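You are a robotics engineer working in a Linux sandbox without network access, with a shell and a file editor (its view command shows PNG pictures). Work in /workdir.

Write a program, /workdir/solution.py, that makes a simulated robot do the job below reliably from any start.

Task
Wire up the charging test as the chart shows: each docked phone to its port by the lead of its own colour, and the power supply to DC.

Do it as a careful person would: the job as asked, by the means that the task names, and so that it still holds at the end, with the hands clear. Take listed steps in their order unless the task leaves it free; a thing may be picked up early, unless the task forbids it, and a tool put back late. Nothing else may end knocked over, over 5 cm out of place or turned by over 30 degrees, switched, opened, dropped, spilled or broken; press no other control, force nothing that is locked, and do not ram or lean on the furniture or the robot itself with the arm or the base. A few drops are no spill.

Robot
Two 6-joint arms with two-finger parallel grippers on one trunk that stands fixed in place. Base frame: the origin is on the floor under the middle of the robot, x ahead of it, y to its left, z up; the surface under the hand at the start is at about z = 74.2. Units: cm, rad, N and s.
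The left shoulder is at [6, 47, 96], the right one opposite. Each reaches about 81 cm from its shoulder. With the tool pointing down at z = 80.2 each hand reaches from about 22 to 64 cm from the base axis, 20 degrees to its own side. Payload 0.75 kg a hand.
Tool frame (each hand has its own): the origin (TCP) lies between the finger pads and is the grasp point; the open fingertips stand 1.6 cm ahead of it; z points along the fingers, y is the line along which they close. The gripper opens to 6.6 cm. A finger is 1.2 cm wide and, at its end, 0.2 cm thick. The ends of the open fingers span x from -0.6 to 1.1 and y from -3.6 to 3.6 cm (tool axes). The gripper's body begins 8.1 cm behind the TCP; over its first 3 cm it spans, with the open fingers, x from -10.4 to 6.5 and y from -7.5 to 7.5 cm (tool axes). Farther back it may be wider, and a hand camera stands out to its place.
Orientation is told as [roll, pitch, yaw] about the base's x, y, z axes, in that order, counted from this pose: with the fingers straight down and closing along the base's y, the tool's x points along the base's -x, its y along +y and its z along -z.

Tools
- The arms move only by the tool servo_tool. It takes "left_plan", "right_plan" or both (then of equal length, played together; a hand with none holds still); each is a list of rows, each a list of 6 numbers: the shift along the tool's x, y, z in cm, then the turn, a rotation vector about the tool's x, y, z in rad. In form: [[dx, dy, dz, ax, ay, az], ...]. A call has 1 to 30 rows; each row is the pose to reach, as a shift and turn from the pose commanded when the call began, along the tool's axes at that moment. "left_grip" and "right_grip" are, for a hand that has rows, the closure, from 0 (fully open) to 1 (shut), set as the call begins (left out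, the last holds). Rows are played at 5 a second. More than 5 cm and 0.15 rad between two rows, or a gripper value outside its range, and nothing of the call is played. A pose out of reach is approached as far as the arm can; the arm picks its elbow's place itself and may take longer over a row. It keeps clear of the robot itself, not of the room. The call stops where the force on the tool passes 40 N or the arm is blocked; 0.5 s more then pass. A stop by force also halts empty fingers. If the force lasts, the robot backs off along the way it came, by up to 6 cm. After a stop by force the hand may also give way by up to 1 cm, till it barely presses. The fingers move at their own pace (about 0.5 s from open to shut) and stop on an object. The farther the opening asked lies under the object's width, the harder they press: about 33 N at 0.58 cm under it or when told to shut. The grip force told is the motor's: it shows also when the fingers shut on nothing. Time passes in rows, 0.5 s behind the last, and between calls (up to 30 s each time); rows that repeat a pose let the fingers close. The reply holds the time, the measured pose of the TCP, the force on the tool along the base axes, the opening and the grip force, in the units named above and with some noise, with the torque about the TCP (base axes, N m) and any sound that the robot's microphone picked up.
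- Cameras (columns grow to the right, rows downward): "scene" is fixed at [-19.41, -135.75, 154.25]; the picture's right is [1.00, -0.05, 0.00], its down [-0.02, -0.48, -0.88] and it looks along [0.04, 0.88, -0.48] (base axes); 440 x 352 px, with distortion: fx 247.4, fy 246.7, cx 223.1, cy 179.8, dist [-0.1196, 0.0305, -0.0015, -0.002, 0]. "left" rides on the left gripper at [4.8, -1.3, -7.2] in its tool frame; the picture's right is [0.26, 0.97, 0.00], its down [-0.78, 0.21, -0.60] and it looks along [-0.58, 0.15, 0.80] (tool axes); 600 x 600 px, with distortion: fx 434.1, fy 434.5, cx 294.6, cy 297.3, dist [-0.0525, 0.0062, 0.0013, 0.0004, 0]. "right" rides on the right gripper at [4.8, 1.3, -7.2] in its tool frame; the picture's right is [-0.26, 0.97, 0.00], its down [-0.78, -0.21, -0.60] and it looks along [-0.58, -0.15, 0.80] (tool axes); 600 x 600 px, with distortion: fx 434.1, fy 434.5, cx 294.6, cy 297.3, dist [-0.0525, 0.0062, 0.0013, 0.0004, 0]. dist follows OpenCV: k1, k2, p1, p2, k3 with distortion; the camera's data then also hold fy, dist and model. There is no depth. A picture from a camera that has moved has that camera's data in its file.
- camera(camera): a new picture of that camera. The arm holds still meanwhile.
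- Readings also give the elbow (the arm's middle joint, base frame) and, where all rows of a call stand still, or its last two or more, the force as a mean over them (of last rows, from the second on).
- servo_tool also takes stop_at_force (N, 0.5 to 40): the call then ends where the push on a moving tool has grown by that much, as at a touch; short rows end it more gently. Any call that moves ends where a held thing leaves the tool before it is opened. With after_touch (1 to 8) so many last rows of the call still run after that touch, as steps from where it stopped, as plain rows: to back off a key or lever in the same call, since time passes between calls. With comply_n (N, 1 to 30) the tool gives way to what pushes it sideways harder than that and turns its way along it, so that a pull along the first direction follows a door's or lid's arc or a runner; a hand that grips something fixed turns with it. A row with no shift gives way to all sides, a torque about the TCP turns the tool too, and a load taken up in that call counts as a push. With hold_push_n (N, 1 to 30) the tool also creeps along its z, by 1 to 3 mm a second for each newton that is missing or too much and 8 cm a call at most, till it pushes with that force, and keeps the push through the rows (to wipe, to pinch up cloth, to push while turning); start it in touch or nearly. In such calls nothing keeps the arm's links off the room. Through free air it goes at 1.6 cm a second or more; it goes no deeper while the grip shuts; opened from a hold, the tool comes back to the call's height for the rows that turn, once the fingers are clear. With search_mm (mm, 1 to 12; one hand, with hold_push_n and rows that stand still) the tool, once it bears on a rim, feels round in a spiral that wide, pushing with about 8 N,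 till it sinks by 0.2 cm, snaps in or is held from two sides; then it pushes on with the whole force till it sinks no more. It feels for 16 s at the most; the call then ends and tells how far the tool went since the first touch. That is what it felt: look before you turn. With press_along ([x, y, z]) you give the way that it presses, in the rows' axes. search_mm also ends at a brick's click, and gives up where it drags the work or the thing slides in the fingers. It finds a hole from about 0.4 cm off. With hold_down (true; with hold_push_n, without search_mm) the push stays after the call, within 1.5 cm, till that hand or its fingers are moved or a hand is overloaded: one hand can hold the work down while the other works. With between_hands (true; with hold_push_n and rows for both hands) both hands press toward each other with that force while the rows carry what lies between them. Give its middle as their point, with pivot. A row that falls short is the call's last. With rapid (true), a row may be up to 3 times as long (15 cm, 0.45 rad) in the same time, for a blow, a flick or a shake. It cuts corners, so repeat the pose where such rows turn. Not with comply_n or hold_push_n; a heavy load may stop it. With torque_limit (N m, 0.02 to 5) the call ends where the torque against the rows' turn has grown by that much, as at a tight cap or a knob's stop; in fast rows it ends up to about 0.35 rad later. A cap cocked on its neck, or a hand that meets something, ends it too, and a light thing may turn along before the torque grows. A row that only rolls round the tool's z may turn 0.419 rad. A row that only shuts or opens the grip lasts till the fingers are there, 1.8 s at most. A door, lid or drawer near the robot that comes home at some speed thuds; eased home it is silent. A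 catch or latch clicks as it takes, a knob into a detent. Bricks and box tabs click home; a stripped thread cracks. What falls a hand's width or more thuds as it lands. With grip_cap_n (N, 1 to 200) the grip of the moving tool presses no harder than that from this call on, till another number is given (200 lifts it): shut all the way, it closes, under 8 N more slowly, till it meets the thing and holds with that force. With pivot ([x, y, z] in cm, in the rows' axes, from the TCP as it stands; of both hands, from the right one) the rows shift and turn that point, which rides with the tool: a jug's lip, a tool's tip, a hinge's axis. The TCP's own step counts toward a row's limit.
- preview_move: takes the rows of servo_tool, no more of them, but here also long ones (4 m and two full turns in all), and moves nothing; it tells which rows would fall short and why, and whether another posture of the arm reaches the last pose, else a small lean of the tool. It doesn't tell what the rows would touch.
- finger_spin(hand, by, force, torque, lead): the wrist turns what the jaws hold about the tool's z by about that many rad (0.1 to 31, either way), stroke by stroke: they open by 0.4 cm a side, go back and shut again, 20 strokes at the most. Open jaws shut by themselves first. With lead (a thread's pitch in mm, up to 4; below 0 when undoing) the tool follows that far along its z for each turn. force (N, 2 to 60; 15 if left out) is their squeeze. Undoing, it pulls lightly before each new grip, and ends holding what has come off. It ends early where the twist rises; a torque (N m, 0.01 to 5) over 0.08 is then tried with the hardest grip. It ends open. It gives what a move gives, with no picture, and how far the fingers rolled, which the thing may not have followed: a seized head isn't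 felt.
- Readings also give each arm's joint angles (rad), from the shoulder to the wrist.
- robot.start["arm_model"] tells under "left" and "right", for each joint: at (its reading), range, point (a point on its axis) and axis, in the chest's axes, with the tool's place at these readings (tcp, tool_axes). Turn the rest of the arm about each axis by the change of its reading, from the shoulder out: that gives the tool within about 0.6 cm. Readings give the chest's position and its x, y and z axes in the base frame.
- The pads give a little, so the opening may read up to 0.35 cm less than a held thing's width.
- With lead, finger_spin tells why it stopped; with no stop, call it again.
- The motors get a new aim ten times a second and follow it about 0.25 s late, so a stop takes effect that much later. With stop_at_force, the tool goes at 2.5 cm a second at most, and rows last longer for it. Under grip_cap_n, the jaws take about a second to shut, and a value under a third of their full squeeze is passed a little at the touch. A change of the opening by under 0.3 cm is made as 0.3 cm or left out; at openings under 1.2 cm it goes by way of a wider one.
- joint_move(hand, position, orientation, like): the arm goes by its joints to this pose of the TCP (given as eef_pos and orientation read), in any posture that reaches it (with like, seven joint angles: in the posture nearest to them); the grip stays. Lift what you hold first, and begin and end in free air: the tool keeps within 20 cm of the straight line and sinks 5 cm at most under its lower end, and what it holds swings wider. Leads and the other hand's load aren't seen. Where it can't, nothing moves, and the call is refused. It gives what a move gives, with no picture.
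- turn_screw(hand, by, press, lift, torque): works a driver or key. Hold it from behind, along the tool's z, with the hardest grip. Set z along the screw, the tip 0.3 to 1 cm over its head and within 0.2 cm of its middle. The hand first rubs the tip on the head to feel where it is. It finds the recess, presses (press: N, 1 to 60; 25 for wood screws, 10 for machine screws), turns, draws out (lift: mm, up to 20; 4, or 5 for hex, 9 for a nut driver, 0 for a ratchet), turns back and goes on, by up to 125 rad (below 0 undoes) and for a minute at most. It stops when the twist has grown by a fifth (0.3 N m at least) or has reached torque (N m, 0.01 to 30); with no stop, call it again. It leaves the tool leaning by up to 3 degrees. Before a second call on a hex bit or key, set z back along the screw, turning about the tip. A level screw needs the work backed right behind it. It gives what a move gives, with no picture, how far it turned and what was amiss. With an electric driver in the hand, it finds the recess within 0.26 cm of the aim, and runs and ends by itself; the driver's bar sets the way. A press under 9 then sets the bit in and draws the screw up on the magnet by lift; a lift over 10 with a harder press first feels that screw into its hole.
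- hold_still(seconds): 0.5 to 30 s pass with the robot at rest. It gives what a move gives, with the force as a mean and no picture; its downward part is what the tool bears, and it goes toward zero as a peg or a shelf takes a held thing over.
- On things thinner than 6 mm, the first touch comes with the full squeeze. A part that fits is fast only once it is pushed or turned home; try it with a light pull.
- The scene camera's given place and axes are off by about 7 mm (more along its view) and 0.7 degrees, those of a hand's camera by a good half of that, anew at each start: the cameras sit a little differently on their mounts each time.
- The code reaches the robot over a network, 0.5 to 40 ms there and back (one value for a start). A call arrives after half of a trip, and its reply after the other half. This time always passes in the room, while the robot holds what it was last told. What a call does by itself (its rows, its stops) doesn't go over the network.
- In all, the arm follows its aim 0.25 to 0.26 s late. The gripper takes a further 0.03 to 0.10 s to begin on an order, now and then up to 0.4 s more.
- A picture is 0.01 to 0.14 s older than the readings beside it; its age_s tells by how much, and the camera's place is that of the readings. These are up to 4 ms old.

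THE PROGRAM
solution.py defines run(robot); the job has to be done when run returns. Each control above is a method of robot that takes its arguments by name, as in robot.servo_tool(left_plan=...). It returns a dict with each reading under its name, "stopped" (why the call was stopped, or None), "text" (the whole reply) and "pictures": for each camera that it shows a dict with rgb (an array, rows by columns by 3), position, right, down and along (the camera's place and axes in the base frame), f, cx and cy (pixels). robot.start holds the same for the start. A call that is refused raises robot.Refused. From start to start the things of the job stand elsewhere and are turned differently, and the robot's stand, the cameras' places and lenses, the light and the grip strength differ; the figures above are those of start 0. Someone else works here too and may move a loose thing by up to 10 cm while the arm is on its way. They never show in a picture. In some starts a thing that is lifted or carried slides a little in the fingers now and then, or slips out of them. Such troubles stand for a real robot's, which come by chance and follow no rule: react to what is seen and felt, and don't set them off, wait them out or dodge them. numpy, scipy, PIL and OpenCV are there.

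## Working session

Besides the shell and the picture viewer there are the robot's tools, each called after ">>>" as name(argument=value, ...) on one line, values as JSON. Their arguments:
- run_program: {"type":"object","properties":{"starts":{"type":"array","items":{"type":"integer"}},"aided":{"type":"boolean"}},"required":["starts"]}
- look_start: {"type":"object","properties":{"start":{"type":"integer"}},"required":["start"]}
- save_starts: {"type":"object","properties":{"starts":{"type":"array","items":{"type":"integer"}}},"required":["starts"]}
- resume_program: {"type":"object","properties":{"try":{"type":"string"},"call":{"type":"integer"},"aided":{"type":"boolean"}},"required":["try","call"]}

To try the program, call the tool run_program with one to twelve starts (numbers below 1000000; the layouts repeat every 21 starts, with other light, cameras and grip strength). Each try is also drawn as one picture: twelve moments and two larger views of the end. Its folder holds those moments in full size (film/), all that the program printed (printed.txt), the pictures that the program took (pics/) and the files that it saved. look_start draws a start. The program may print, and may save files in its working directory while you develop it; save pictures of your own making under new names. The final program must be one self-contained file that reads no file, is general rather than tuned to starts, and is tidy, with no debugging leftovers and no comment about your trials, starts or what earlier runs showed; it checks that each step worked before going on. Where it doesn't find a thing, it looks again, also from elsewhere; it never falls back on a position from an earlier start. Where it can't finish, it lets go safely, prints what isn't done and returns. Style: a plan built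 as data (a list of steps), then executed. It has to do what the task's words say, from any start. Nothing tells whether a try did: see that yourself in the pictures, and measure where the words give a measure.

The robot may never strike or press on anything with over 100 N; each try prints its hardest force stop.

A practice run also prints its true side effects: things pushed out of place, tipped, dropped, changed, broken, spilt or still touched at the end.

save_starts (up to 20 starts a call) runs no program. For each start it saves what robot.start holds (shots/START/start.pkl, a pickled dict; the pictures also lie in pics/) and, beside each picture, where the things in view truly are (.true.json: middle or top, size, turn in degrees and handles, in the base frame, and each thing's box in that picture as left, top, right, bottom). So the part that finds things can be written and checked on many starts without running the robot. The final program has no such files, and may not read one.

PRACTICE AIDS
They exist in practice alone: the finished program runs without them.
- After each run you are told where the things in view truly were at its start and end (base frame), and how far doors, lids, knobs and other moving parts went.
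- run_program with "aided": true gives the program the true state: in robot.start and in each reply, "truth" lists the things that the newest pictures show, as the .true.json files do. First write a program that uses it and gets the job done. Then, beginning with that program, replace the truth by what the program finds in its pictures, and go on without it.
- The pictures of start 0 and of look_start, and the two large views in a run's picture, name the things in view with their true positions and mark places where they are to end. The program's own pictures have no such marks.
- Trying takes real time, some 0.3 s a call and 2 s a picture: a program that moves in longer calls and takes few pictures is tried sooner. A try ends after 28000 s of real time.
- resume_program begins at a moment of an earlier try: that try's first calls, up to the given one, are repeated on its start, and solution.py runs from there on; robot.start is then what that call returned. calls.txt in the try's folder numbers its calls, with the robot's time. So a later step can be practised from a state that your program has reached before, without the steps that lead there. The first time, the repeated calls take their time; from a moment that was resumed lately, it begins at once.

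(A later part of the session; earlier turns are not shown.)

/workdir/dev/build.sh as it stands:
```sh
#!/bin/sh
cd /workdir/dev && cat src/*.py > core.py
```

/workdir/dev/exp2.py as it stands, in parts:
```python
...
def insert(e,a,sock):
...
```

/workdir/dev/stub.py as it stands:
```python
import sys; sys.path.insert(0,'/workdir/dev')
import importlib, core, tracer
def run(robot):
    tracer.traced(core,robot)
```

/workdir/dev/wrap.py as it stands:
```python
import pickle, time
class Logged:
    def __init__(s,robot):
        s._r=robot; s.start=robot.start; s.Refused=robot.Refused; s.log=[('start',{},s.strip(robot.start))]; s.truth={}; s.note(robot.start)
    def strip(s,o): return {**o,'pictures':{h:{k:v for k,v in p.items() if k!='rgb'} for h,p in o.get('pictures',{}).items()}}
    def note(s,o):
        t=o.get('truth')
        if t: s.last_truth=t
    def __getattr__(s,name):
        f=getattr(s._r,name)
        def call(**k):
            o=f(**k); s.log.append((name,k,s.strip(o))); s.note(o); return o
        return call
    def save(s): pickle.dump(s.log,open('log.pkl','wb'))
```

```bash
cd /workdir; cat dev/src/4_arm.py dev/src/5_calibration.py dev/src/7_chart.py
```

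```text
# ------------------------------------------------------------------- the arms

OPEN_WIDTH = 6.6
PARK = np.array([30.0, 42.0, 100.0])
CLEAR_SIGHT = unit([-0.3, 0, 0.95])
JOINT_STIFFNESS = np.array([74, 400, 290, 50, 110, 8.0]) * 100


class Chain:
    """One arm's kinematics, from the robot's own model."""

    def __init__(self, model, chest):
        self.moving = [i for i, axis in enumerate(model["axis"]) if np.linalg.norm(axis) > 0.5]
        self.zero = np.array(model["at"])[self.moving]
        self.limits = np.array(model["range"])[self.moving]
        self.axes = unit(np.array(model["axis"])[self.moving]) @ chest[:3, :3].T
        self.points = apply(chest, np.array(model["point"])[self.moving])
        self.tool = chest @ frame(model["tcp"], Rotation.from_matrix(np.array(model["tool_axes"]).T).as_matrix())
        self.shoulder = self.points[1]
        self.wrist = apply(inv(self.tool), self.points[4])
        self.span = np.linalg.norm(np.diff(self.points[[1, 2, 4]], axis=0), axis=1).sum()

    def forward(self, joints):
        """The tool's pose, and its shift and turn for each joint's turn."""
        turn, shift, axes, points = np.eye(3), np.zeros(3), [], []
        for axis, point, angle in zip(self.axes, self.points, joints - self.zero):
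            axes.append(turn @ axis)
            points.append(turn @ point + shift)
            link = cv2.Rodrigues(axis * angle)[0]
            shift, turn = shift + turn @ (point - link @ point), turn @ link
        pose = frame(shift, turn) @ self.tool
        return pose, np.vstack([np.cross(axes, pose[:3, 3] - points).T, np.transpose(axes)])

    def inverse(self, goal, joints):
        for _ in range(40):
            pose, jacobian = self.forward(joints)
            error = np.r_[goal[:3, 3] - pose[:3, 3], twist(goal @ inv(pose))[3:]]
            if np.abs(error).max() < 1e-5:
                break
            step = np.linalg.lstsq(jacobian, error, rcond=None)[0]
            joints = joints + step * min(1, 0.3 / np.abs(step).max())
        return joints

    def slack(self, pose):
        """How much farther the wrist could be from the shoulder."""
        return self.span - np.linalg.norm(apply(pose, self.wrist) - self.shoulder)

    def bearing(self, pose):
        away = apply(pose, self.wrist) - self.shoulder
        return np.arctan2(away[1], away[0])

    def angles(self, pose):
        """Roll, pitch and yaw, the yaw within half a turn of the way the arm points."""
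        angles, bearing = tool_angles(pose), self.bearing(pose)
        angles[2] = bearing + wrap(angles[2] - bearing)
        return angles


class Arm:
    """One arm with its camera. Its poses are in rig axes, and as true as the calibration is."""

    def __init__(self, robot, name):
        start = robot.start
        self.robot, self.name, self.side = robot, name, 1 if name == "left" else -1
        chest = frame(start["chest position"], Rotation.from_matrix(np.array(start["chest axes"]).T).as_matrix())
        self.chain = Chain(start["arm_model"][name], chest)
        self.snapped = False
        self.read(start)
        self.aim = self.joints
        self.told_mount = inv(self.chain.forward(self.joints)[0]) @ View(start["pictures"][name]).told
        self.errors = np.zeros(12)
        self.base = np.eye(4)
        self.parked = False

    def read(self, reply):
        pose = tool_pose(reply[self.name + "_eef_pos"], reply[self.name + "_orientation"])
        self.joints = self.chain.inverse(pose, np.array(reply[self.name + "_joint angles"])[self.chain.moving])
        self.width = reply[self.name + "_width"]
        self.snapped |= "snap" in str(reply.get("heard", ""))

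    @property
    def mount(self):
        return self.told_mount @ untwist(self.errors[6:])

    @property
    def pose(self):
        return self.pose_at(self.joints)

    @property
    def aimed(self):
        return self.pose_at(self.aim)

    def pose_at(self, joints):
        return self.base @ self.chain.forward(joints + self.errors[:6])[0]

    def joints_for(self, pose, near):
        return self.chain.inverse(inv(self.base) @ pose, near + self.errors[:6]) - self.errors[:6]

    def slack(self, pose):
        return self.chain.slack(inv(self.base) @ pose)

    def strain(self, pose):
        """How awkward this pose is for the arm, by its reach and its wrist; endless if out of reach."""
        slack = self.slack(pose)
        if slack < 0.8:
            return np.inf
        goal = inv(self.base) @ pose
        bearing = self.chain.bearing(goal)
        usual = np.array([-self.side * bearing, 0.5, 1.2, 0, 1.0, self.side * (self.chain.angles(goal)[2] - bearing)])
        joints = self.joints_for(pose, usual)
        inside = np.all(np.abs(joints - self.chain.limits.mean(1)) < np.ptp(self.chain.limits, axis=1) / 2 - 0.04)
        if not inside or np.abs(self.pose_at(joints) - pose).max() > 0.01:
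            return np.inf
        return 0.5 * max(3 - slack, 0) - 0.01 * min(slack, 15) + 5 * max(0.35 - abs(joints[4]), 0)

    def within_reach(self, pose):
        lacking = 0.4 - self.slack(pose)
        if lacking <= 0:
            return pose
        return shifted(pose, lacking * unit(apply(self.base, self.chain.shoulder) - apply(pose, self.chain.wrist)))

    def vantage(self, target, distance, tilt):
        """The tool's pose from which the camera has this point in clear sight."""
        pose = tool_pose(target, (0, -tilt, 0))
        return pose @ frame(-self.mount[:3, 3] - distance * CLEAR_SIGHT)

    def give(self, force, point):
        """How far the soft joints give way while the tool puts this force on this point."""
        jacobian = self.chain.forward(self.joints + self.errors[:6])[1]
        wrench = np.array([force, np.cross(point - self.pose[:3, 3], force)]) @ self.base[:3, :3]
        return jacobian.T @ wrench.ravel() / JOINT_STIFFNESS

    def play(self, path, opening=None):
        """Moves through these joint postures, one a row. Tells whether it ran to the end."""
        grip = {} if opening is None else {self.name + "_grip": float(np.clip(1 - opening / OPEN_WIDTH, 0, 1))}
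        self.parked = False
        for first in range(0, len(path), 30):
            part = path[first:first + 30]
            origin = inv(self.chain.forward(self.aim)[0])
            rows = [twist(origin @ self.chain.forward(joints)[0]).tolist() for joints in part]
            try:
                reply = self.robot.servo_tool(**{self.name + "_plan": rows}, **grip)
            except self.robot.Refused as refusal:
                raise Trouble(f"a move was refused: {refusal}") from refusal
            self.read(reply)
            if reply["stopped"]:
                self.aim = self.joints
                return False
            self.aim = self.chain.inverse(self.chain.forward(part[-1])[0], self.joints)
        return True

    def glide(self, joints, rest=1):
        """Moves the aim to this posture nearby, all joints together."""
        change = twist(inv(self.aimed) @ self.pose_at(joints))
        count = int(max(np.linalg.norm(change[:3]) / 2, np.linalg.norm(change[3:]) / 0.08)) + 1
        return self.play(list(np.linspace(self.aim, joints, count + 1)[1:]) + [joints] * rest)

    def correct(self, goal):
        """Makes up for how far the soft joints have come to rest from this pose."""
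        self.glide(self.aim + self.joints_for(goal, self.joints) - self.joints)

    def move(self, *poses, pace=3.5, rest=1, opening=None):
        """Moves the tool along straight lines through these poses, at pace cm a row."""
        path = [self.aim]
        ends = [inv(self.base) @ pose for pose in (self.aimed, *poses)]
        ends = [np.r_[end[:3, 3], self.chain.angles(end)] for end in ends]
        for start, end in zip(ends, ends[1:]):
            change = end - start
            count = int(max(np.linalg.norm(change[:3]) / pace, np.linalg.norm(change[3:]) / 0.11)) + 1
            for stop in np.linspace(start, end, count + 1)[1:]:
                path.append(self.joints_for(self.within_reach(self.base @ tool_pose(stop[:3], stop[3:])), path[-1]))
        if not self.play(path[1:] + [path[-1]] * rest, opening):
            raise Trouble(f"the {self.name} arm was stopped on its way")

    def nudge(self, by, pace=1.0):
        self.move(shifted(self.aimed, by), pace=pace, rest=0)

    def travel(self, goal, height=12.0, **options):
        """Goes to a pose by way of at least this height."""
        over = [shifted(pose, (height - pose[2, 3]) * Z) for pose in (self.aimed, goal) if pose[2, 3] < height]
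        self.move(*over, goal, **options)

    def park(self):
        if not self.parked:
            self.travel(self.base @ tool_pose(PARK * [1, self.side, 1], (0, 0, 0)), 16, pace=4.5, opening=OPEN_WIDTH)
            self.parked = True

    def grip(self, opening):
        self.play([self.aim] * 4, opening)

    def view(self, picture=None):
        view = View(picture or self.robot.camera(camera=self.name)["pictures"][self.name])
        mask_fingers(view, inv(self.mount), self.width, 6)
        return view


# ---------------------------------------------------------------- calibration

ARM_ERRORS = [0.025, 0.025, 0.03, 0.045, 0.045, 0.045] + [0.3] * 3 + [0.007] * 3
PICTURE_NOISE = np.diag([0.03] * 3 + [0.0012] * 3) ** 2


class Calibration:
    """Finds the rig's place, the joints' offsets and the cameras' mounts from all pictures so far."""

    def __init__(self, arms):
        self.arms = arms
        self.expected = np.r_[52.0, 0.0, MAT_Z, 0.0, np.zeros(24)]
        self.prior = np.diag(np.r_[6.0, 13.0, 0.3, 0.2, ARM_ERRORS, ARM_ERRORS] ** -2.0)
        self.state, self.cov = self.expected.copy(), np.linalg.inv(self.prior)
        self.sightings = []
        self.solve()

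    @property
    def rig(self):
        return frame(self.state[:3], self.state[3] * Z)

    def columns(self, arm):
        first = 4 + 12 * HANDS.index(arm.name)
        return slice(first, first + 12)

    def predict(self, arm, joints):
        """The pose in camera axes of the rig, or with no joints of the tool, and its gain on the state."""
        gain = np.zeros((6, len(self.state)))
        own = gain[:, self.columns(arm)]
        own[:, 6:] = -np.eye(6)
        if joints is None:
            return inv(arm.mount), gain
        tool, jacobian = arm.chain.forward(joints + arm.errors[:6])
        to_camera = inv(tool @ arm.mount)
        own[:, :6] = -adjoint(to_camera @ frame(tool[:3, 3])) @ jacobian
        gain[:, :4] = adjoint(to_camera @ frame(self.state[:3]))[:, [0, 1, 2, 5]]
        return to_camera @ self.rig, gain

    def expect(self, arm, joints):
        pose, gain = self.predict(arm, joints)
        return pose, gain @ self.cov @ gain.T + PICTURE_NOISE

    def add(self, arm, joints, found):
        soften = np.linalg.inv(np.eye(6) + found.info @ PICTURE_NOISE)
        self.sightings.append((arm, joints, found.pose, soften @ found.info, soften @ found.pull))
        self.solve()

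    def solve(self):
        for _ in range(3):
            normal, pull = self.prior.copy(), self.prior @ (self.expected - self.state)
            for arm, joints, seen, info, own_pull in self.sightings:
                pose, gain = self.predict(arm, joints)
                error = twist(pose @ inv(seen))
                weight = 1 / np.sqrt(1 + error @ info @ error / 12)
                normal += weight * gain.T @ info @ gain
                pull += weight * gain.T @ (own_pull - info @ error)
            self.cov = np.linalg.inv(normal)
            self.state = self.state + self.cov @ pull
            for arm in self.arms:
                arm.errors, arm.base = self.state[self.columns(arm)], inv(self.rig)

    def see_fingers(self, arm, view):
        guess, cov = self.expect(arm, None)
        fingers = finger_edges(arm.width)
        found = fit(view, fingers, guess, cov, search_edges(view, fingers, guess, cov))
        if found.support > 0.55:
            self.add(arm, None, found)
            mask_fingers(view, inv(arm.mount), arm.width, 6)

    def see_rig(self, arm, view):
        """Learns from the rig's edges, and sets the view's camera pose. Tells whether they were found."""
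        guess, cov = self.expect(arm, arm.joints)
        points, normals, _ = RIG.outline(view, guess)
        gain = view.motion(points, normals)
        doubt = np.sqrt(np.median(((gain @ cov) * gain).sum(1))) if len(points) else np.inf
        if doubt > 15:
            found = fit(view, RIG, guess, cov, search_rig(view, guess, cov), (8, 6, 4, 4, 2.5, 1.5, 1, 1))
        elif doubt > 3:
            found = fit(view, RIG, guess, cov, search_edges(view, RIG, guess, cov))
        else:
            found = fit(view, RIG, guess, cov)
        good = found.support > 0.55 and found.count > 50 if doubt > 6 else found.support > 0.4 and found.count > 8
        if good:
            self.add(arm, arm.joints, found)
            arm.base = inv(arm.pose @ arm.mount @ found.pose) @ arm.base
        else:
            arm.base = inv(self.rig)
        view.camera = arm.pose @ arm.mount
        return good


# ------------------------------------------------------------------ the chart

CHART_MIDDLE, CHART_UP = np.array([29, 0, 13.1]), np.array([np.sin(35 * DEG), 0, np.cos(35 * DEG)])
CHART_SCALE = 14
DIGITS = "1234"
GLYPHS = ("..###..  .#####.  .#####.  ...###.",
          ".####..  ##..###  ##...##  ..####.",
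          "#.###..  #....##  .....##  ..####.",
          "..###..  .....##  ....##.  .##.##.",
          "..###..  ....##.  ..####.  .#..##.",
          "..###..  ...##..  ....###  ##..##.",
          "..###..  ..##...  .....##  #...##.",
          "..###..  .##....  #....##  #######",
          "..###..  ###....  ###.###  ....##.",
          "#######  #######  .#####.  ....##.")


def blobs(mask):
    """Left, top, width and height, in cm, of each blob in a mask of the chart."""
    return cv2.connectedComponentsWithStats(np.uint8(mask))[2][1:, :4] / CHART_SCALE


def cut(image, left, top, width, height):
    size = round(width * CHART_SCALE), round(height * CHART_SCALE)
    middle = (left + width / 2) * CHART_SCALE - 0.5, (top + height / 2) * CHART_SCALE - 0.5
    return cv2.getRectSubPix(np.float32(image), size, middle)


def likeness(glyph):
    """How like each digit a glyph is."""
    coarse = cv2.resize(glyph, (7, 10), interpolation=cv2.INTER_AREA).ravel()
    digits = zip(*(row.split() for row in GLYPHS))
    return np.array([np.corrcoef(coarse, [mark == "#" for mark in "".join(rows)])[0, 1] for rows in digits])


def read_rows(view):
    """For each lead drawn on the chart, how like each digit the number beside it is."""
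    down, across = np.arange(16, -14, -1 / CHART_SCALE), np.arange(20, -32, -1 / CHART_SCALE)
    points = (CHART_MIDDLE + grid(down, across) @ [CHART_UP, Y]).reshape(len(down), len(across), 3)
    light, clear = view.at(view.light, points), view.at(view.clear, points)
    rows = {}
    for colour in HUES:
        for left, top, width, height in blobs(view.at(view.colour(colour), points) > 0.5):
            line = left + width + 0.5, top + height / 2 - 1.7, 12.5, 3.4
            if width < 4 or not 1 < height < 2.8 or cut(clear, *line).min() < 0.5:
                continue
            text = cut(light, *line)
            paper, black = np.percentile(text, [75, 3])
            ink = ramp(text, paper, black - 1e-3)
            letters = [blob for blob in blobs(ink > 0.5) if 1.3 < blob[3] < 2.7]
            if letters:
                left, top, width, height = max(letters, key=lambda blob: blob[0])
                if left > 7 and width < height:
                    rows[colour] = likeness(cut(ink, left + width / 2 - 0.34 * height, top, 0.68 * height, height))
    return rows


def pair_off(scores, names, least):
    """Gives each colour its own name by the scores, or None if one of them is in doubt."""
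    if len(scores) == len(names):
        table = np.array(list(scores.values()))
        rows, columns = linear_sum_assignment(-table)
        if table[rows, columns].min() > least and (table.argmax(1) == columns).all():
            return {colour: list(names)[column] for colour, column in zip(scores, columns)}
    return None


def dock_colours(view):
    """For each colour, how many points of each dock's phone show it."""
    points = np.array([grid([2, 5, 8], y + np.array([-2, 0, 2]), [3.8]) for y in DOCKS])
    return {colour: view.at(view.colour(colour) * view.clear, points).sum(1) for colour in HUES}
```

```bash
cd /workdir; cat dev/src/6_plugs.py; cat dev/tracer.py dev/lg.sh; cat solution.py
```

```text
# ---------------------------------------------------------------------- plugs

@dataclass(frozen=True)
class Kind:
    """A plug's body by its half sizes and corner radius, and its metal tip's length and half width."""
    half: tuple
    radius: float
    tip: float
    blade: float


KINDS = {"slim": Kind((1.295, 0.638, 0.388), 0.24, 0.6, 0.42),
         "wide": Kind((1.345, 0.836, 0.436), 0.24, 0.9, 0.6),
         "round": Kind((1.41, 0.56, 0.5), 0.2, 1.0, 0.27)}
SLEEVE = ((0.0, 0.345), (0.85, 0.25))
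SURE, FAINT = 0.55, 0.3


def hull_samples(view, points, spacing):
    """Points along the outline of a convex cloud, their outward normals, and the outline."""
    pixels = np.float32(view.pixels(points))
    order = cv2.convexHull(pixels, returnPoints=False).ravel()
    order = np.r_[order, order[0]]
    run = np.r_[0, np.cumsum(np.linalg.norm(np.diff(pixels[order], axis=0), axis=1))]
    stops = np.linspace(0, run[-1], int(np.clip(run[-1] / spacing, 12, 120)), endpoint=False)
    samples = np.transpose([np.interp(stops, run, points[order, axis]) for axis in range(3)])
    sides = np.diff(pixels[order], axis=0)[np.minimum(np.searchsorted(run, stops, "right"), len(run) - 1) - 1]
    return samples, unit(sides)[:, ::-1] * [1, -1], pixels[order]


def depth_inside(outline, pixels):
    return np.array([cv2.pointPolygonTest(outline, (float(u), float(v)), True) for u, v in pixels])


class Plug:
    """One sort of plug: its colour, its kind, and the silhouette of its body and sleeve."""

    def __init__(self, colour, name):
        self.colour, self.name = colour, name
        self.kind = kind = KINDS[name]
        self.key = colour if colour in HUES else "light"
        self.nose = frame((kind.half[0] + kind.tip) * X)
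        round_off = unit(grid(*[[0, 0.2, 0.42, 0.68, 1]] * 3)[1:]) * kind.radius
        corner = np.unique(round_off.round(4), axis=0) + kind.half - kind.radius
        self.body = (grid(*[[1, -1]] * 3)[:, None] * corner).reshape(-1, 3)
        turns = np.arange(24) * np.pi / 12
        circle = np.c_[0 * turns, np.cos(turns), np.sin(turns)]
        self.sleeve = np.vstack([radius * circle - (kind.half[0] + back) * X for back, radius in SLEEVE])

    def __str__(self):
        return f"{self.colour} {self.name} plug"

    def fills(self, opening):
        """Whether fingers that read this opening hold it by its narrow sides."""
        return abs(opening + 0.08 - 2 * self.kind.half[1]) < 0.2

    def template(self, view, pose):
        """Weights that reward the silhouette and punish its surroundings, centred on the plug."""
        scale = view.focal[0] / pose[2, 3]
        reach = int(3.2 * scale)
        middle = view.pixels(pose[:3, 3]) - reach

        def filled(points):
            image = np.zeros((2 * reach + 1,) * 2, np.uint8)
            corners = np.int32(16 * (view.pixels(apply(pose, points)) - middle))
            return cv2.fillConvexPoly(image, cv2.convexHull(corners), 1, shift=4)

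        body, sleeve = filled(self.body[::5]), filled(self.sleeve)
        cable = filled(grid([-self.kind.half[0] - 0.6, -4], [-0.6, 0.6], [-0.2, 0.2]))
        away = cv2.distanceTransform(1 - (body | sleeve), cv2.DIST_L2, 3)
        around = (away > 0) & (away < 0.45 * scale) & (cable == 0)
        inside = body + 2.0 * (sleeve > body)
        return np.float32(inside / inside.sum() - around / around.sum())

    def shine(self, view, pose):
        """How much lighter the metal tip is than the ground on its lighter side."""
        along = self.kind.half[0] + self.kind.tip * np.array([0.5, 0.65, 0.8])
        points = grid(np.array([-1, 0, 1]) * (self.kind.blade + 0.25), along, [0.1])[:, [1, 0, 2]]
        left, tip, right = sample(view.light, view.pixels(apply(pose, points))).reshape(3, 3).mean(1)
        return tip - max(left, right)

    def shows(self, view, pose):
        """The share of its body, at this pose in rig axes, that has its colour in the view."""
        points = apply(pose, grid(np.linspace(-1, 1, 9), np.linspace(-0.35, 0.35, 5), [0.1]))
        return view.at(lead_mask(view, self.colour), points).mean()

    def outline(self, view, pose):
        body, body_normals, body_line = hull_samples(view, apply(pose, self.body), 3)
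        sleeve, sleeve_normals, sleeve_line = hull_samples(view, apply(pose, self.sleeve), 3)
        across = np.abs(sleeve_normals @ unit(np.diff(view.pixels(apply(pose, [-X, X])), axis=0)[0])) < 0.4
        points, normals = np.vstack([body, sleeve]), np.vstack([body_normals, sleeve_normals])
        seen = np.r_[depth_inside(sleeve_line, view.pixels(body)) < -3,
                     across & (depth_inside(body_line, view.pixels(sleeve)) < -3)]
        pixels = view.pixels(points)
        seen &= ((pixels > 4) & (pixels < view.size - 5)).all(1) & (sample(view.clear, pixels) > 0.5)
        return points[seen], normals[seen] * (-1 if self.key in HUES else 1), np.full(seen.sum(), STEP)


def refine(view, shape, guess, cov, wide=False):
    """A plug's pose in camera axes, its covariance, and the share of its outline that was found."""
    found = fit(view, shape, guess, cov, search_edges(view, shape, guess, cov) if wide else None)
    return found.pose, np.linalg.inv(0.3 * found.info + np.linalg.inv(cov)), found.support


@dataclass
class Sighting:
    """A plug seen lying on the mat."""
    plug: Plug
    pose: np.ndarray
    score: float

    @property
    def place(self):
        return self.pose[:3, 3]

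    @property
    def level(self):
        """The pose with any roll or pitch left out."""
        return frame(self.place, heading(self.pose) * Z)


def find_again(view, seen, cov, doubt):
    """A plug in a close view, and its covariance in camera axes; doubt is how far off the sighting may be."""
    masked, guess = view.without_foreign(seen.plug.colour), inv(view.camera) @ seen.pose
    cov = cov + spread(guess, [doubt, doubt, 0.05, 0.04, 0.04, 0.06])
    fits = [refine(masked, seen.plug, guess, cov, wide=True)]
    if fits[0][2] < 0.65:
        fits.append(refine(masked, seen.plug, guess, cov + spread(guess, [0, 0, 0.15, 0.4, 0.2, 0.1]), wide=True))
    pose, found_cov, support = max(fits, key=lambda found: found[2])
    if support > 0.45:
        return Sighting(seen.plug, view.camera @ pose, support), found_cov
    if seen.plug.shows(view, seen.pose) < 0.2:
        raise Trouble("it is not where it was seen")
    return seen, cov


def find_in_seat(view, plug, seat):
    """A plug at or somewhat before its seat, found by the outline of its rear half."""
    view, home = view.without_foreign(plug.colour), inv(view.camera) @ seat
    front = view.pixels(apply(home, grid([-0.3, 3], [-1.5, 1.5], [-0.5, 0.5])))
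    cv2.fillConvexPoly(view.clear, cv2.convexHull(np.int32(front)), 0)
    cov = spread(home, [0.12, 0.08, 0.04, 0.03, 0.04, 0.04])
    fits = [refine(view, plug, home @ frame(-gap * X), cov) for gap in np.arange(0, plug.kind.tip + 0.1, 0.2)]
    pose, _, support = max(fits, key=lambda found: found[2])
    if support < SURE:
        loose = spread(home @ plug.nose, [0.3, 0.1, 0.1, 0.1, 0.15, 0.15])
        pose, _, support = refine(view, plug, home @ frame(-0.5 * X), loose, wide=True)
    return Sighting(plug, view.camera @ pose, support)


def lead_mask(view, colour, distance=None):
    """How surely each pixel belongs to a lead of this colour; black ones are told by their size."""
    if colour in HUES:
        return view.colour(colour)
    light = cv2.GaussianBlur(view.light, (0, 0), 1)
    size = int(2.4 * view.focal[0] / (distance or view.camera[2, 3])) | 1
    coloured = view.coloured()
    ground = cv2.morphologyEx(light - cv2.dilate(coloured, np.ones((3, 3))), cv2.MORPH_CLOSE, np.ones((size, size)))
    return ramp(ground - light, 0.3, 0.5) * (1 - coloured)


def on_plane(view, pixels, height):
    """Where the pixels' rays meet a level plane, and how deep in the picture that is."""
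    rays = view.rays(pixels) @ view.camera[:3, :3].T
    depth = (height - view.camera[2, 3]) / np.minimum(rays[..., 2], -1e-3)
    return view.camera[:3, 3] + depth[..., None] * rays, depth


def lying(plug, place, yaw):
    return frame((place[0], place[1], plug.kind.half[2]), yaw * Z)


def find_plugs(view, plugs, boxes, hints=()):
    """The plugs of one colour that lie on the mat in this view, clear of the boxes, best first."""
    colour = plugs[0].colour
    pixels = grid(np.arange(view.size[1]), np.arange(view.size[0]))[:, ::-1].reshape(*view.clear.shape, 2)
    places, depth = on_plane(view, pixels, 0.45)
    scale = view.focal[0] / depth
    usable = (view.clear > 0) & (depth < 50) & (places[..., 0] < 4) & (np.abs(places[..., 1]) < 62)
    if not usable.any():
        return []
    mask = lead_mask(view, colour, np.percentile(depth[usable], 10)) * view.clear
    unsure = np.maximum(1 - view.clear, view.coloured())
    evidence = np.pad(np.maximum(mask, 0.4 * unsure), 300, constant_values=0.4).astype(np.float32)
    thick = cv2.distanceTransform(np.uint8(mask > 0.5), cv2.DIST_L2, 5) / scale
    peaks = np.argwhere((thick >= cv2.dilate(thick, np.ones((7, 7)))) & (thick > 0.32) & (thick < 1.3) & usable)
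    seeds = places[tuple(peaks[np.argsort(-thick[tuple(peaks.T)])].T)]
    seeds = [hint for hint in hints if view.at(np.float32(usable), hint) > 0.5] + list(
        seeds[~behind(boxes, view.camera[:3, 3], seeds)])
    view, tried, found = view.without_foreign(colour), [], []
    for place in seeds:
        if len(tried) < 14 and all(np.linalg.norm(place - other) > 1.2 for other in tried):
            tried.append(place)
            found += [match_plug(view, plug, place, evidence) for plug in plugs]
    best = []
    for sighting in sorted(found, key=lambda sighting: -sighting.score):
        if sighting.score > FAINT and all(np.linalg.norm(sighting.place - other.place) > 2 for other in best):
            best.append(sighting)
    return best


def match_plug(view, plug, place, evidence):
    """The best pose near a place for this plug: first by its area, then by its outline."""
    def trial(yaw):
        pose = inv(view.camera) @ lying(plug, place, yaw)
        template, slide = plug.template(view, pose), int(1.2 * view.focal[0] / pose[2, 3])
        middle = np.round(view.pixels(pose[:3, 3])).astype(int)
        (left, top), (right, bottom) = (middle + 300 + sign * (len(template) // 2 + slide) for sign in (-1, 1))
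        scores = cv2.matchTemplate(evidence[top:bottom + 1, left:right + 1], template, cv2.TM_CCORR)
        _, score, _, at = cv2.minMaxLoc(scores)
        return score, yaw, tuple(middle + at - slide)

    coarse = max(trial(yaw) for yaw in np.arange(-180, 180, 20) * DEG)
    area, yaw, pixel = max(coarse, *(trial(coarse[1] + turn * DEG) for turn in (-7, 7)))
    pose = lying(plug, on_plane(view, np.array(pixel), plug.kind.half[2])[0], yaw)
    if area < 0.3:
        return Sighting(plug, pose, 0.0)
    guess = inv(view.camera) @ pose
    seen, _, support = refine(view, plug, guess, spread(guess, [0.2, 0.2, 0.08, 0.05, 0.05, 0.1]))
    tip = 0.75 + 0.25 * ramp(plug.shine(view, seen), 0.03, 0.15)
    return Sighting(plug, view.camera @ seen, area * min(support / 0.7, 1.05) * tip)


def trace_lead(view, sighting):
    """Poses along the lead behind a lying plug, in the plug's axes, and how surely it shows at each."""
    plug, turns = sighting.plug, np.linspace(-0.2, 0.2, 9)
    mask = lead_mask(view, plug.colour) * view.clear
    evidence = cv2.GaussianBlur(np.maximum(mask, 0.3 * view.foreign(plug.colour)), (0, 0), 2)
    yaws, scores = np.zeros((1, 1)), np.zeros(1)
    for _ in range(20):
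        turn = np.tile(turns, len(yaws))
        yaws = np.repeat(yaws, len(turns), axis=0)
        yaws = np.c_[yaws, yaws[:, -1] + turn]
        points = np.cumsum(-0.5 * np.dstack([np.cos(yaws), np.sin(yaws), 0 * yaws])[:, 1:], axis=1) - plug.kind.half[0] * X
        ground = apply(sighting.level, points) * [1, 1, 0.6]
        scores = np.repeat(scores, len(turns)) + view.at(evidence, ground[:, -1]) - 5 * turn ** 2
        keep = np.argsort(-scores)[:400]
        yaws, scores = yaws[keep], scores[keep]
    spots = [frame(point, yaw * Z) for point, yaw in zip(points[keep[0]], yaws[0, 1:])]
    return spots, view.at(mask, ground[keep[0]])


"""Development wrapper: runs core.run with a log."""
import sys; sys.path.insert(0,'/workdir/dev')
import pickle, builtins, time, traceback
import numpy as np
from scipy.spatial.transform import Rotation
from wrap import Logged
np.set_printoptions(precision=2,suppress=True,linewidth=200)
def eul(T): return np.r_[T[:3,3],Rotation.from_matrix(T[:3,:3]).as_euler('xyz',True)]
def traced(C,robot,main=None):
    r=Logged(robot); OUT=open('out.txt','w'); REC=[]; S={'pic':0}
    def P(*a): builtins.print('%4d'%(len(r.log)-1),*a,file=OUT,flush=True)
    def both(*a): P('!!',*a); builtins.print(len(r.log)-1,*a)
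    C.print=both; undo=[]
    def hook(obj,name,after=None,before=None):
        f=getattr(obj,name)
        def g(*a,**k):
            if before: before(*a,**k)
            o=f(*a,**k)
            if after: after(o,*a,**k)
            return o
        setattr(obj,name,g); undo.append((obj,name,f))
    def rig(o,c,arm,view):
        view.index=len(r.log)-1; S['cal']=c
        REC.append(dict(i=view.index,hand=arm.name,camera=view.camera,mount=arm.mount,width=arm.width,rig=c.rig,ok=o,fits=[],tag=S.get('tag','')))
    hook(C.Calibration,'see_rig',rig)
    def ref(o,view,plug,guess,cov,wide=False):
        if S.get('finding'): return
        REC[-1]['fits'].append((plug.colour,plug.name,guess,o[0],o[2]))
        P('   fit',plug,'wide' if wide else '',round(o[2],2),'moved',eul(C.inv(guess@plug.nose)@o[0]@plug.nose),'' if REC[-1]['ok'] else 'norig')
    hook(C,'refine',ref)
    def found(o,view,plugs,*a):
        S['finding']=0
        for g in o[:3]: g.score>.3 and REC[-1]['fits'].append((g.plug.colour,g.plug.name,None,C.inv(view.camera)@g.pose,g.score))
        o=[g for g in o if g.score>(.3 if S.get('tag') else .55)]
        if o: P('  seen',*['%s %.1f %.1f %.0f (%.2f)'%(str(g.plug)[:-5],*g.pose[:2,3],C.heading(g.pose)*57.3,g.score) for g in o[:4]])
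    hook(C,'find_plugs',found,lambda *a:S.update(finding=1))
    def con(b,step,*a,**k):
        S['tag']=str(step)
        if step not in b.home: P('== STEP',step)
    hook(C,'connect',None,con)
    hook(C,'pick_up',lambda o,b,g,s,*a:P('  gripped',g.arm.width,eul(g.tool@o)),lambda b,g,s,*a:P('  pick',g.arm.name,'tilt %.0f'%(g.tilt*57.3),'spot',g.spot[:2,3],'gap',g.gap,'drag %.1f'%g.drag,eul(s.pose)))
    hook(C,'make_plan',lambda o,b,p,c:P('PLAN',p,c,[str(s.plug)[:-5] for s in o],'rig',b.calibration.state[:4]))
    hook(C.Hold,'approach',lambda o,h,s:P('  approach',o,h.tip(s),'slack %.1f'%h.arm.slack(h.arm.pose)))
    def pb(h,s): S['push']=(h,s); S['trail']=[]
    def pa(o,h,s): S['push']=None; P('  push',h.arm.snapped,' '.join(S['trail']))
    hook(C.Hold,'push',pa,pb)
    def give(o,a,f,p): S['F']=f
    hook(C.Arm,'give',give)
    def gl(o,a,*x,**k):
        if S.get('push'): h,s=S['push']; S['trail'].append('%.0f%s:%.2f,%.2f,%.2f'%(S['F'][0],'%+.0f'%S['F'][1] if abs(S['F'][1])>.5 else '',*h.tip(s)))
    hook(C.Arm,'glide',gl)
    def pl(o,a,*x,**k):
        rep=r.log[-1][2]
        if rep['stopped']: P('  STOP',rep['stopped'][:100])
        if rep.get('heard'): P('  heard',rep['heard'])
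        ex=[l[:150] for l in rep['text'].split('\n') if not l.startswith(('left','right','t:','chest','stop','heard'))]
        if ex: P('  note',ex)
    hook(C.Arm,'play',pl)
    hook(C,'lower',None,lambda a,g:P('  lower',g[:3,3],C.tool_angles(g)*57.3,a.width))
    hook(C,'abandon',None,lambda b,g:P('  ABANDON',g.arm.width))
    def seat(o,v,plug,seat):
        S['finding']=0; REC[-1]['fits'].append((plug.colour,plug.name,None,C.inv(v.camera)@o.pose,o.score)); d=o.place-seat[:3,3]
        P('   seat' if o.score>.6 and np.linalg.norm(d)<.18 else '  SEAT?',plug,d,round(o.score,2))
    hook(C,'find_in_seat',seat,lambda *a:S.update(finding=1))
    try: (main or C.run)(r)
    except Exception: P(traceback.format_exc()); raise
    finally:
        r.save(); pickle.dump(REC,open('rec.pkl','wb'))
        for obj,name,f in undo: setattr(obj,name,f)
#!/bin/sh
# lg.sh RUN [from to]: compact log
awk -v a=${2:-0} -v b=${3:-99999} '$1>=a && $1<=b' /workdir/runs/$1*/out.txt | grep -v "   fit\|heard snap\|rows" | sed 's/  */ /g; s/ plug//g; s/np.float64//g' | cut -c1-${W:-170}
import sys; sys.path.insert(0,'/workdir/dev')
import core as C, tracer, resume
def run(robot):
    b=resume.bench_at('017_start2',279,robot)
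    def main(r):
        b.robot=r
        for a in b.arms: a.robot=r
        plan=C.make_plan(b,C.pair_off(b.phones,C.DOCKS,6),b.read_chart())
        b.home=plan[:5]; b.forget(b.recall(plan[5])); b.sightings.append(C.Sighting(plan[5].plug,C.lying(plan[5].plug,(-15.5,-11),-.95),1.0))
        C.connect(b,plan[5])
    tracer.traced(C,robot,main)
```

```bash
cd /workdir; sh dev/build.sh; cp dev/stub.py solution.py; python3 -c "
import sys; sys.path.insert(0,'dev'); import core; print('ok')"
```

```text
ok
```

>>> run_program(starts=[0,1,2])

```text
start 0: the program ran to its end; ended at 684 s after 590 calls; force stops 0; side effects: none; picture: runs/021_start0/film.png
truly, at the start (base frame, cm): red lead middle [38.0, -4.5, 74.4]; red slim plug middle [49.9, -3.6, 74.6], turned -108.0 degrees; red wide plug middle [47.2, -12.2, 74.6], turned -108.0 degrees; green lead middle [35.2, 26.4, 74.4]; green slim plug middle [46.9, 28.8, 74.6], turned -100.0 degrees; green wide plug middle [45.4, 20.0, 74.6], turned -100.0 degrees; yellow lead middle [31.2, 4.6, 74.3]; yellow slim plug middle [43.2, 5.4, 74.6], turned -109.0 degrees; yellow wide plug middle [40.0, -3.4, 74.7], turned -107.0 degrees; blue lead middle [28.0, -13.7, 74.3]; blue slim plug middle [38.3, -7.6, 74.6], turned -83.0 degrees; blue wide plug middle [39.5, -16.7, 74.6], turned -82.0 degrees; black lead middle [35.1, -27.1, 74.4]; black round plug middle [46.5, -30.9, 74.7], turned -131.0 degrees; black round plug middle [40.7, -37.7, 74.7], turned -131.0 degrees; docked phone middle [58.7, -21.9, 77.6], turned -97.0 degrees
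truly, at the end (base frame, cm): red lead middle [44.6, 5.1, 76.1]; red slim plug middle [55.4, 16.9, 77.6], turned -97.0 degrees; red wide plug middle [52.9, -3.1, 77.4], turned -95.0 degrees; green lead middle [42.8, 0.8, 75.8]; green slim plug middle [54.3, 7.9, 77.6], turned -97.0 degrees; green wide plug middle [52.0, -9.9, 77.4], turned -99.0 degrees; yellow lead middle [44.7, -7.5, 76.3]; yellow wide plug middle [53.4, 0.4, 77.4], turned -97.0 degrees; blue lead middle [45.1, -16.1, 76.0]; blue wide plug middle [52.5, -6.6, 77.4], turned -94.0 degrees; black lead middle [41.0, -25.6, 75.7]; black round plug middle [48.3, -39.7, 77.4], turned -97.0 degrees; short parts rest middle [49.6, 43.7, 74.8], turned -97.0 degrees; phone battery middle [52.8, 40.7, 75.7], turned -97.0 degrees; freshly glued phone middle [40.8, -67.5, 76.1], turned -97.0 degrees; docked phone middle [57.6, -30.8, 77.6], turned -97.0 degrees

start 1: the program ran to its end; ended at 824 s after 646 calls; force stops 0; side effects: none; picture: runs/021_start1/film.png
truly, at the start (base frame, cm): red lead middle [34.9, 4.8, 74.6]; red slim plug middle [46.0, 9.0, 74.6], turned -92.0 degrees; red wide plug middle [45.9, 0.0, 74.7], turned -92.0 degrees; green lead middle [29.1, 25.4, 74.0]; green slim plug middle [40.5, 28.7, 74.6], turned -96.0 degrees; green wide plug middle [39.6, 19.7, 74.7], turned -96.0 degrees; yellow lead middle [37.1, 17.2, 74.4]; yellow slim plug middle [47.7, 22.6, 74.6], turned -85.0 degrees; yellow wide plug middle [48.5, 13.7, 74.6], turned -85.0 degrees; blue lead middle [35.1, -2.5, 74.4]; blue slim plug middle [46.6, -5.1, 74.6], turned -125.0 degrees; blue wide plug middle [41.5, -12.6, 74.6], turned -125.0 degrees; black lead middle [26.8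, -19.1, 74.4]; black round plug middle [38.7, -20.8, 74.7], turned -120.0 degrees; black round plug middle [34.2, -28.6, 74.7], turned -120.0 degrees; docked phone middle [58.8, -11.5, 77.6], turned -97.0 degrees
truly, at the end (base frame, cm): red lead middle [44.1, 17.3, 75.7]; red wide plug middle [53.2, 7.4, 77.4], turned -97.0 degrees; green lead middle [42.9, 10.6, 75.8]; green slim plug middle [54.5, 18.3, 77.6], turned -97.0 degrees; green wide plug middle [52.2, 0.5, 77.4], turned -98.0 degrees; yellow lead middle [44.2, 2.2, 77.1]; yellow wide plug middle [53.6, 10.9, 77.4], turned -97.0 degrees; blue lead middle [44.5, -6.7, 76.1]; blue wide plug middle [52.6, 3.8, 77.4], turned -93.0 degrees; black lead middle [41.1, -15.0, 75.8]; black round plug middle [51.7, -3.1, 77.4], turned -95.0 degrees; freshly glued phone middle [40.7, -57.0, 76.1], turned -97.0 degrees; short parts rest middle [50.1, 54.2, 74.8], turned -97.0 degrees; phone battery middle [53.2, 51.2, 75.7], turned -97.0 degrees; lilac back glass middle [50.6, -58.3, 75.7], turned -97.0 degrees; ribbed wooden rest middle [50.6, -58.3, 74.9], turned -97.0 degrees
317 yellow slim plug into the yellow phone: it stood on its edge
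332 yellow slim plug into the yellow phone: it stood on its edge
347 yellow slim plug into the yellow phone: it stood on its edge
362 yellow slim plug into the yellow phone: it stood on its edge
424 yellow slim plug into the yellow phone: it stood on its edge
439 yellow slim plug into the yellow phone: it stood on its edge
454 yellow slim plug into the yellow phone: it stood on its edge
469 yellow slim plug into the yellow phone: it stood on its edge
496 yellow slim plug into the yellow phone: it stood on its edge

start 2: the program ran to its end; ended at 920 s after 781 calls; force stops 0; side effects: none; picture: runs/021_start2/film.png
truly, at the start (base frame, cm): red lead middle [37.0, 9.4, 74.5]; red slim plug middle [48.8, 10.7, 74.6], turned -106.0 degrees; red wide plug middle [46.5, 2.1, 74.6], turned -106.0 degrees; green lead middle [26.2, 27.8, 74.1]; green slim plug middle [31.5, 38.5, 74.6], turned -49.0 degrees; green wide plug middle [37.5, 31.8, 74.6], turned -49.0 degrees; yellow lead middle [32.7, 17.5, 74.5]; yellow slim plug middle [40.5, 26.7, 74.6], turned -63.0 degrees; yellow wide plug middle [44.5, 18.6, 74.7], turned -61.0 degrees; blue lead middle [34.2, 1.3, 74.5]; blue slim plug middle [45.2, 6.0, 74.6], turned -89.0 degrees; blue wide plug middle [45.4, -3.0, 74.6], turned -90.0 degrees; black lead middle [39.2, -19.3, 74.4]; black round plug middle [50.6, -15.4, 74.7], turned -93.0 degrees; docked phone middle [64.0, -3.9, 77.6], turned -82.0 degrees; docked phone middle [65.4, -12.8, 77.6], turned -82.0 degrees
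truly, at the end (base frame, cm): red lead middle [44.1, 17.6, 76.1]; red wide plug middle [53.5, 12.7, 77.4], turned -80.0 degrees; green lead middle [47.4, 10.5, 77.4]; green wide plug middle [54.5, 5.9, 77.5], turned -82.0 degrees; yellow lead middle [46.9, 5.6, 75.6]; yellow slim plug middle [56.0, -5.1, 77.6], turned -83.0 degrees; yellow wide plug middle [52.9, 16.2, 77.4], turned -82.0 degrees; blue lead middle [49.6, -2.1, 76.2]; blue wide plug middle [54.0, 9.3, 77.4], turned -80.0 degrees; black lead middle [48.0, -12.0, 75.6]; black round plug middle [55.0, 2.4, 77.4], turned -81.0 degrees; short parts rest middle [37.7, 56.9, 74.8], turned -82.0 degrees; docked phone middle [58.4, 33.7, 77.6], turned -81.0 degrees; freshly glued phone middle [59.1, -52.6, 76.1], turned -82.0 degrees; docked phone middle [59.8, 24.8, 77.6], turned -82.0 degrees
332 yellow slim plug into the yellow phone: it has slid too far in the fingers
423 yellow slim plug into the yellow phone: it does not lie in the fingers as it should
534 yellow slim plug into the yellow phone: it does not go in
```

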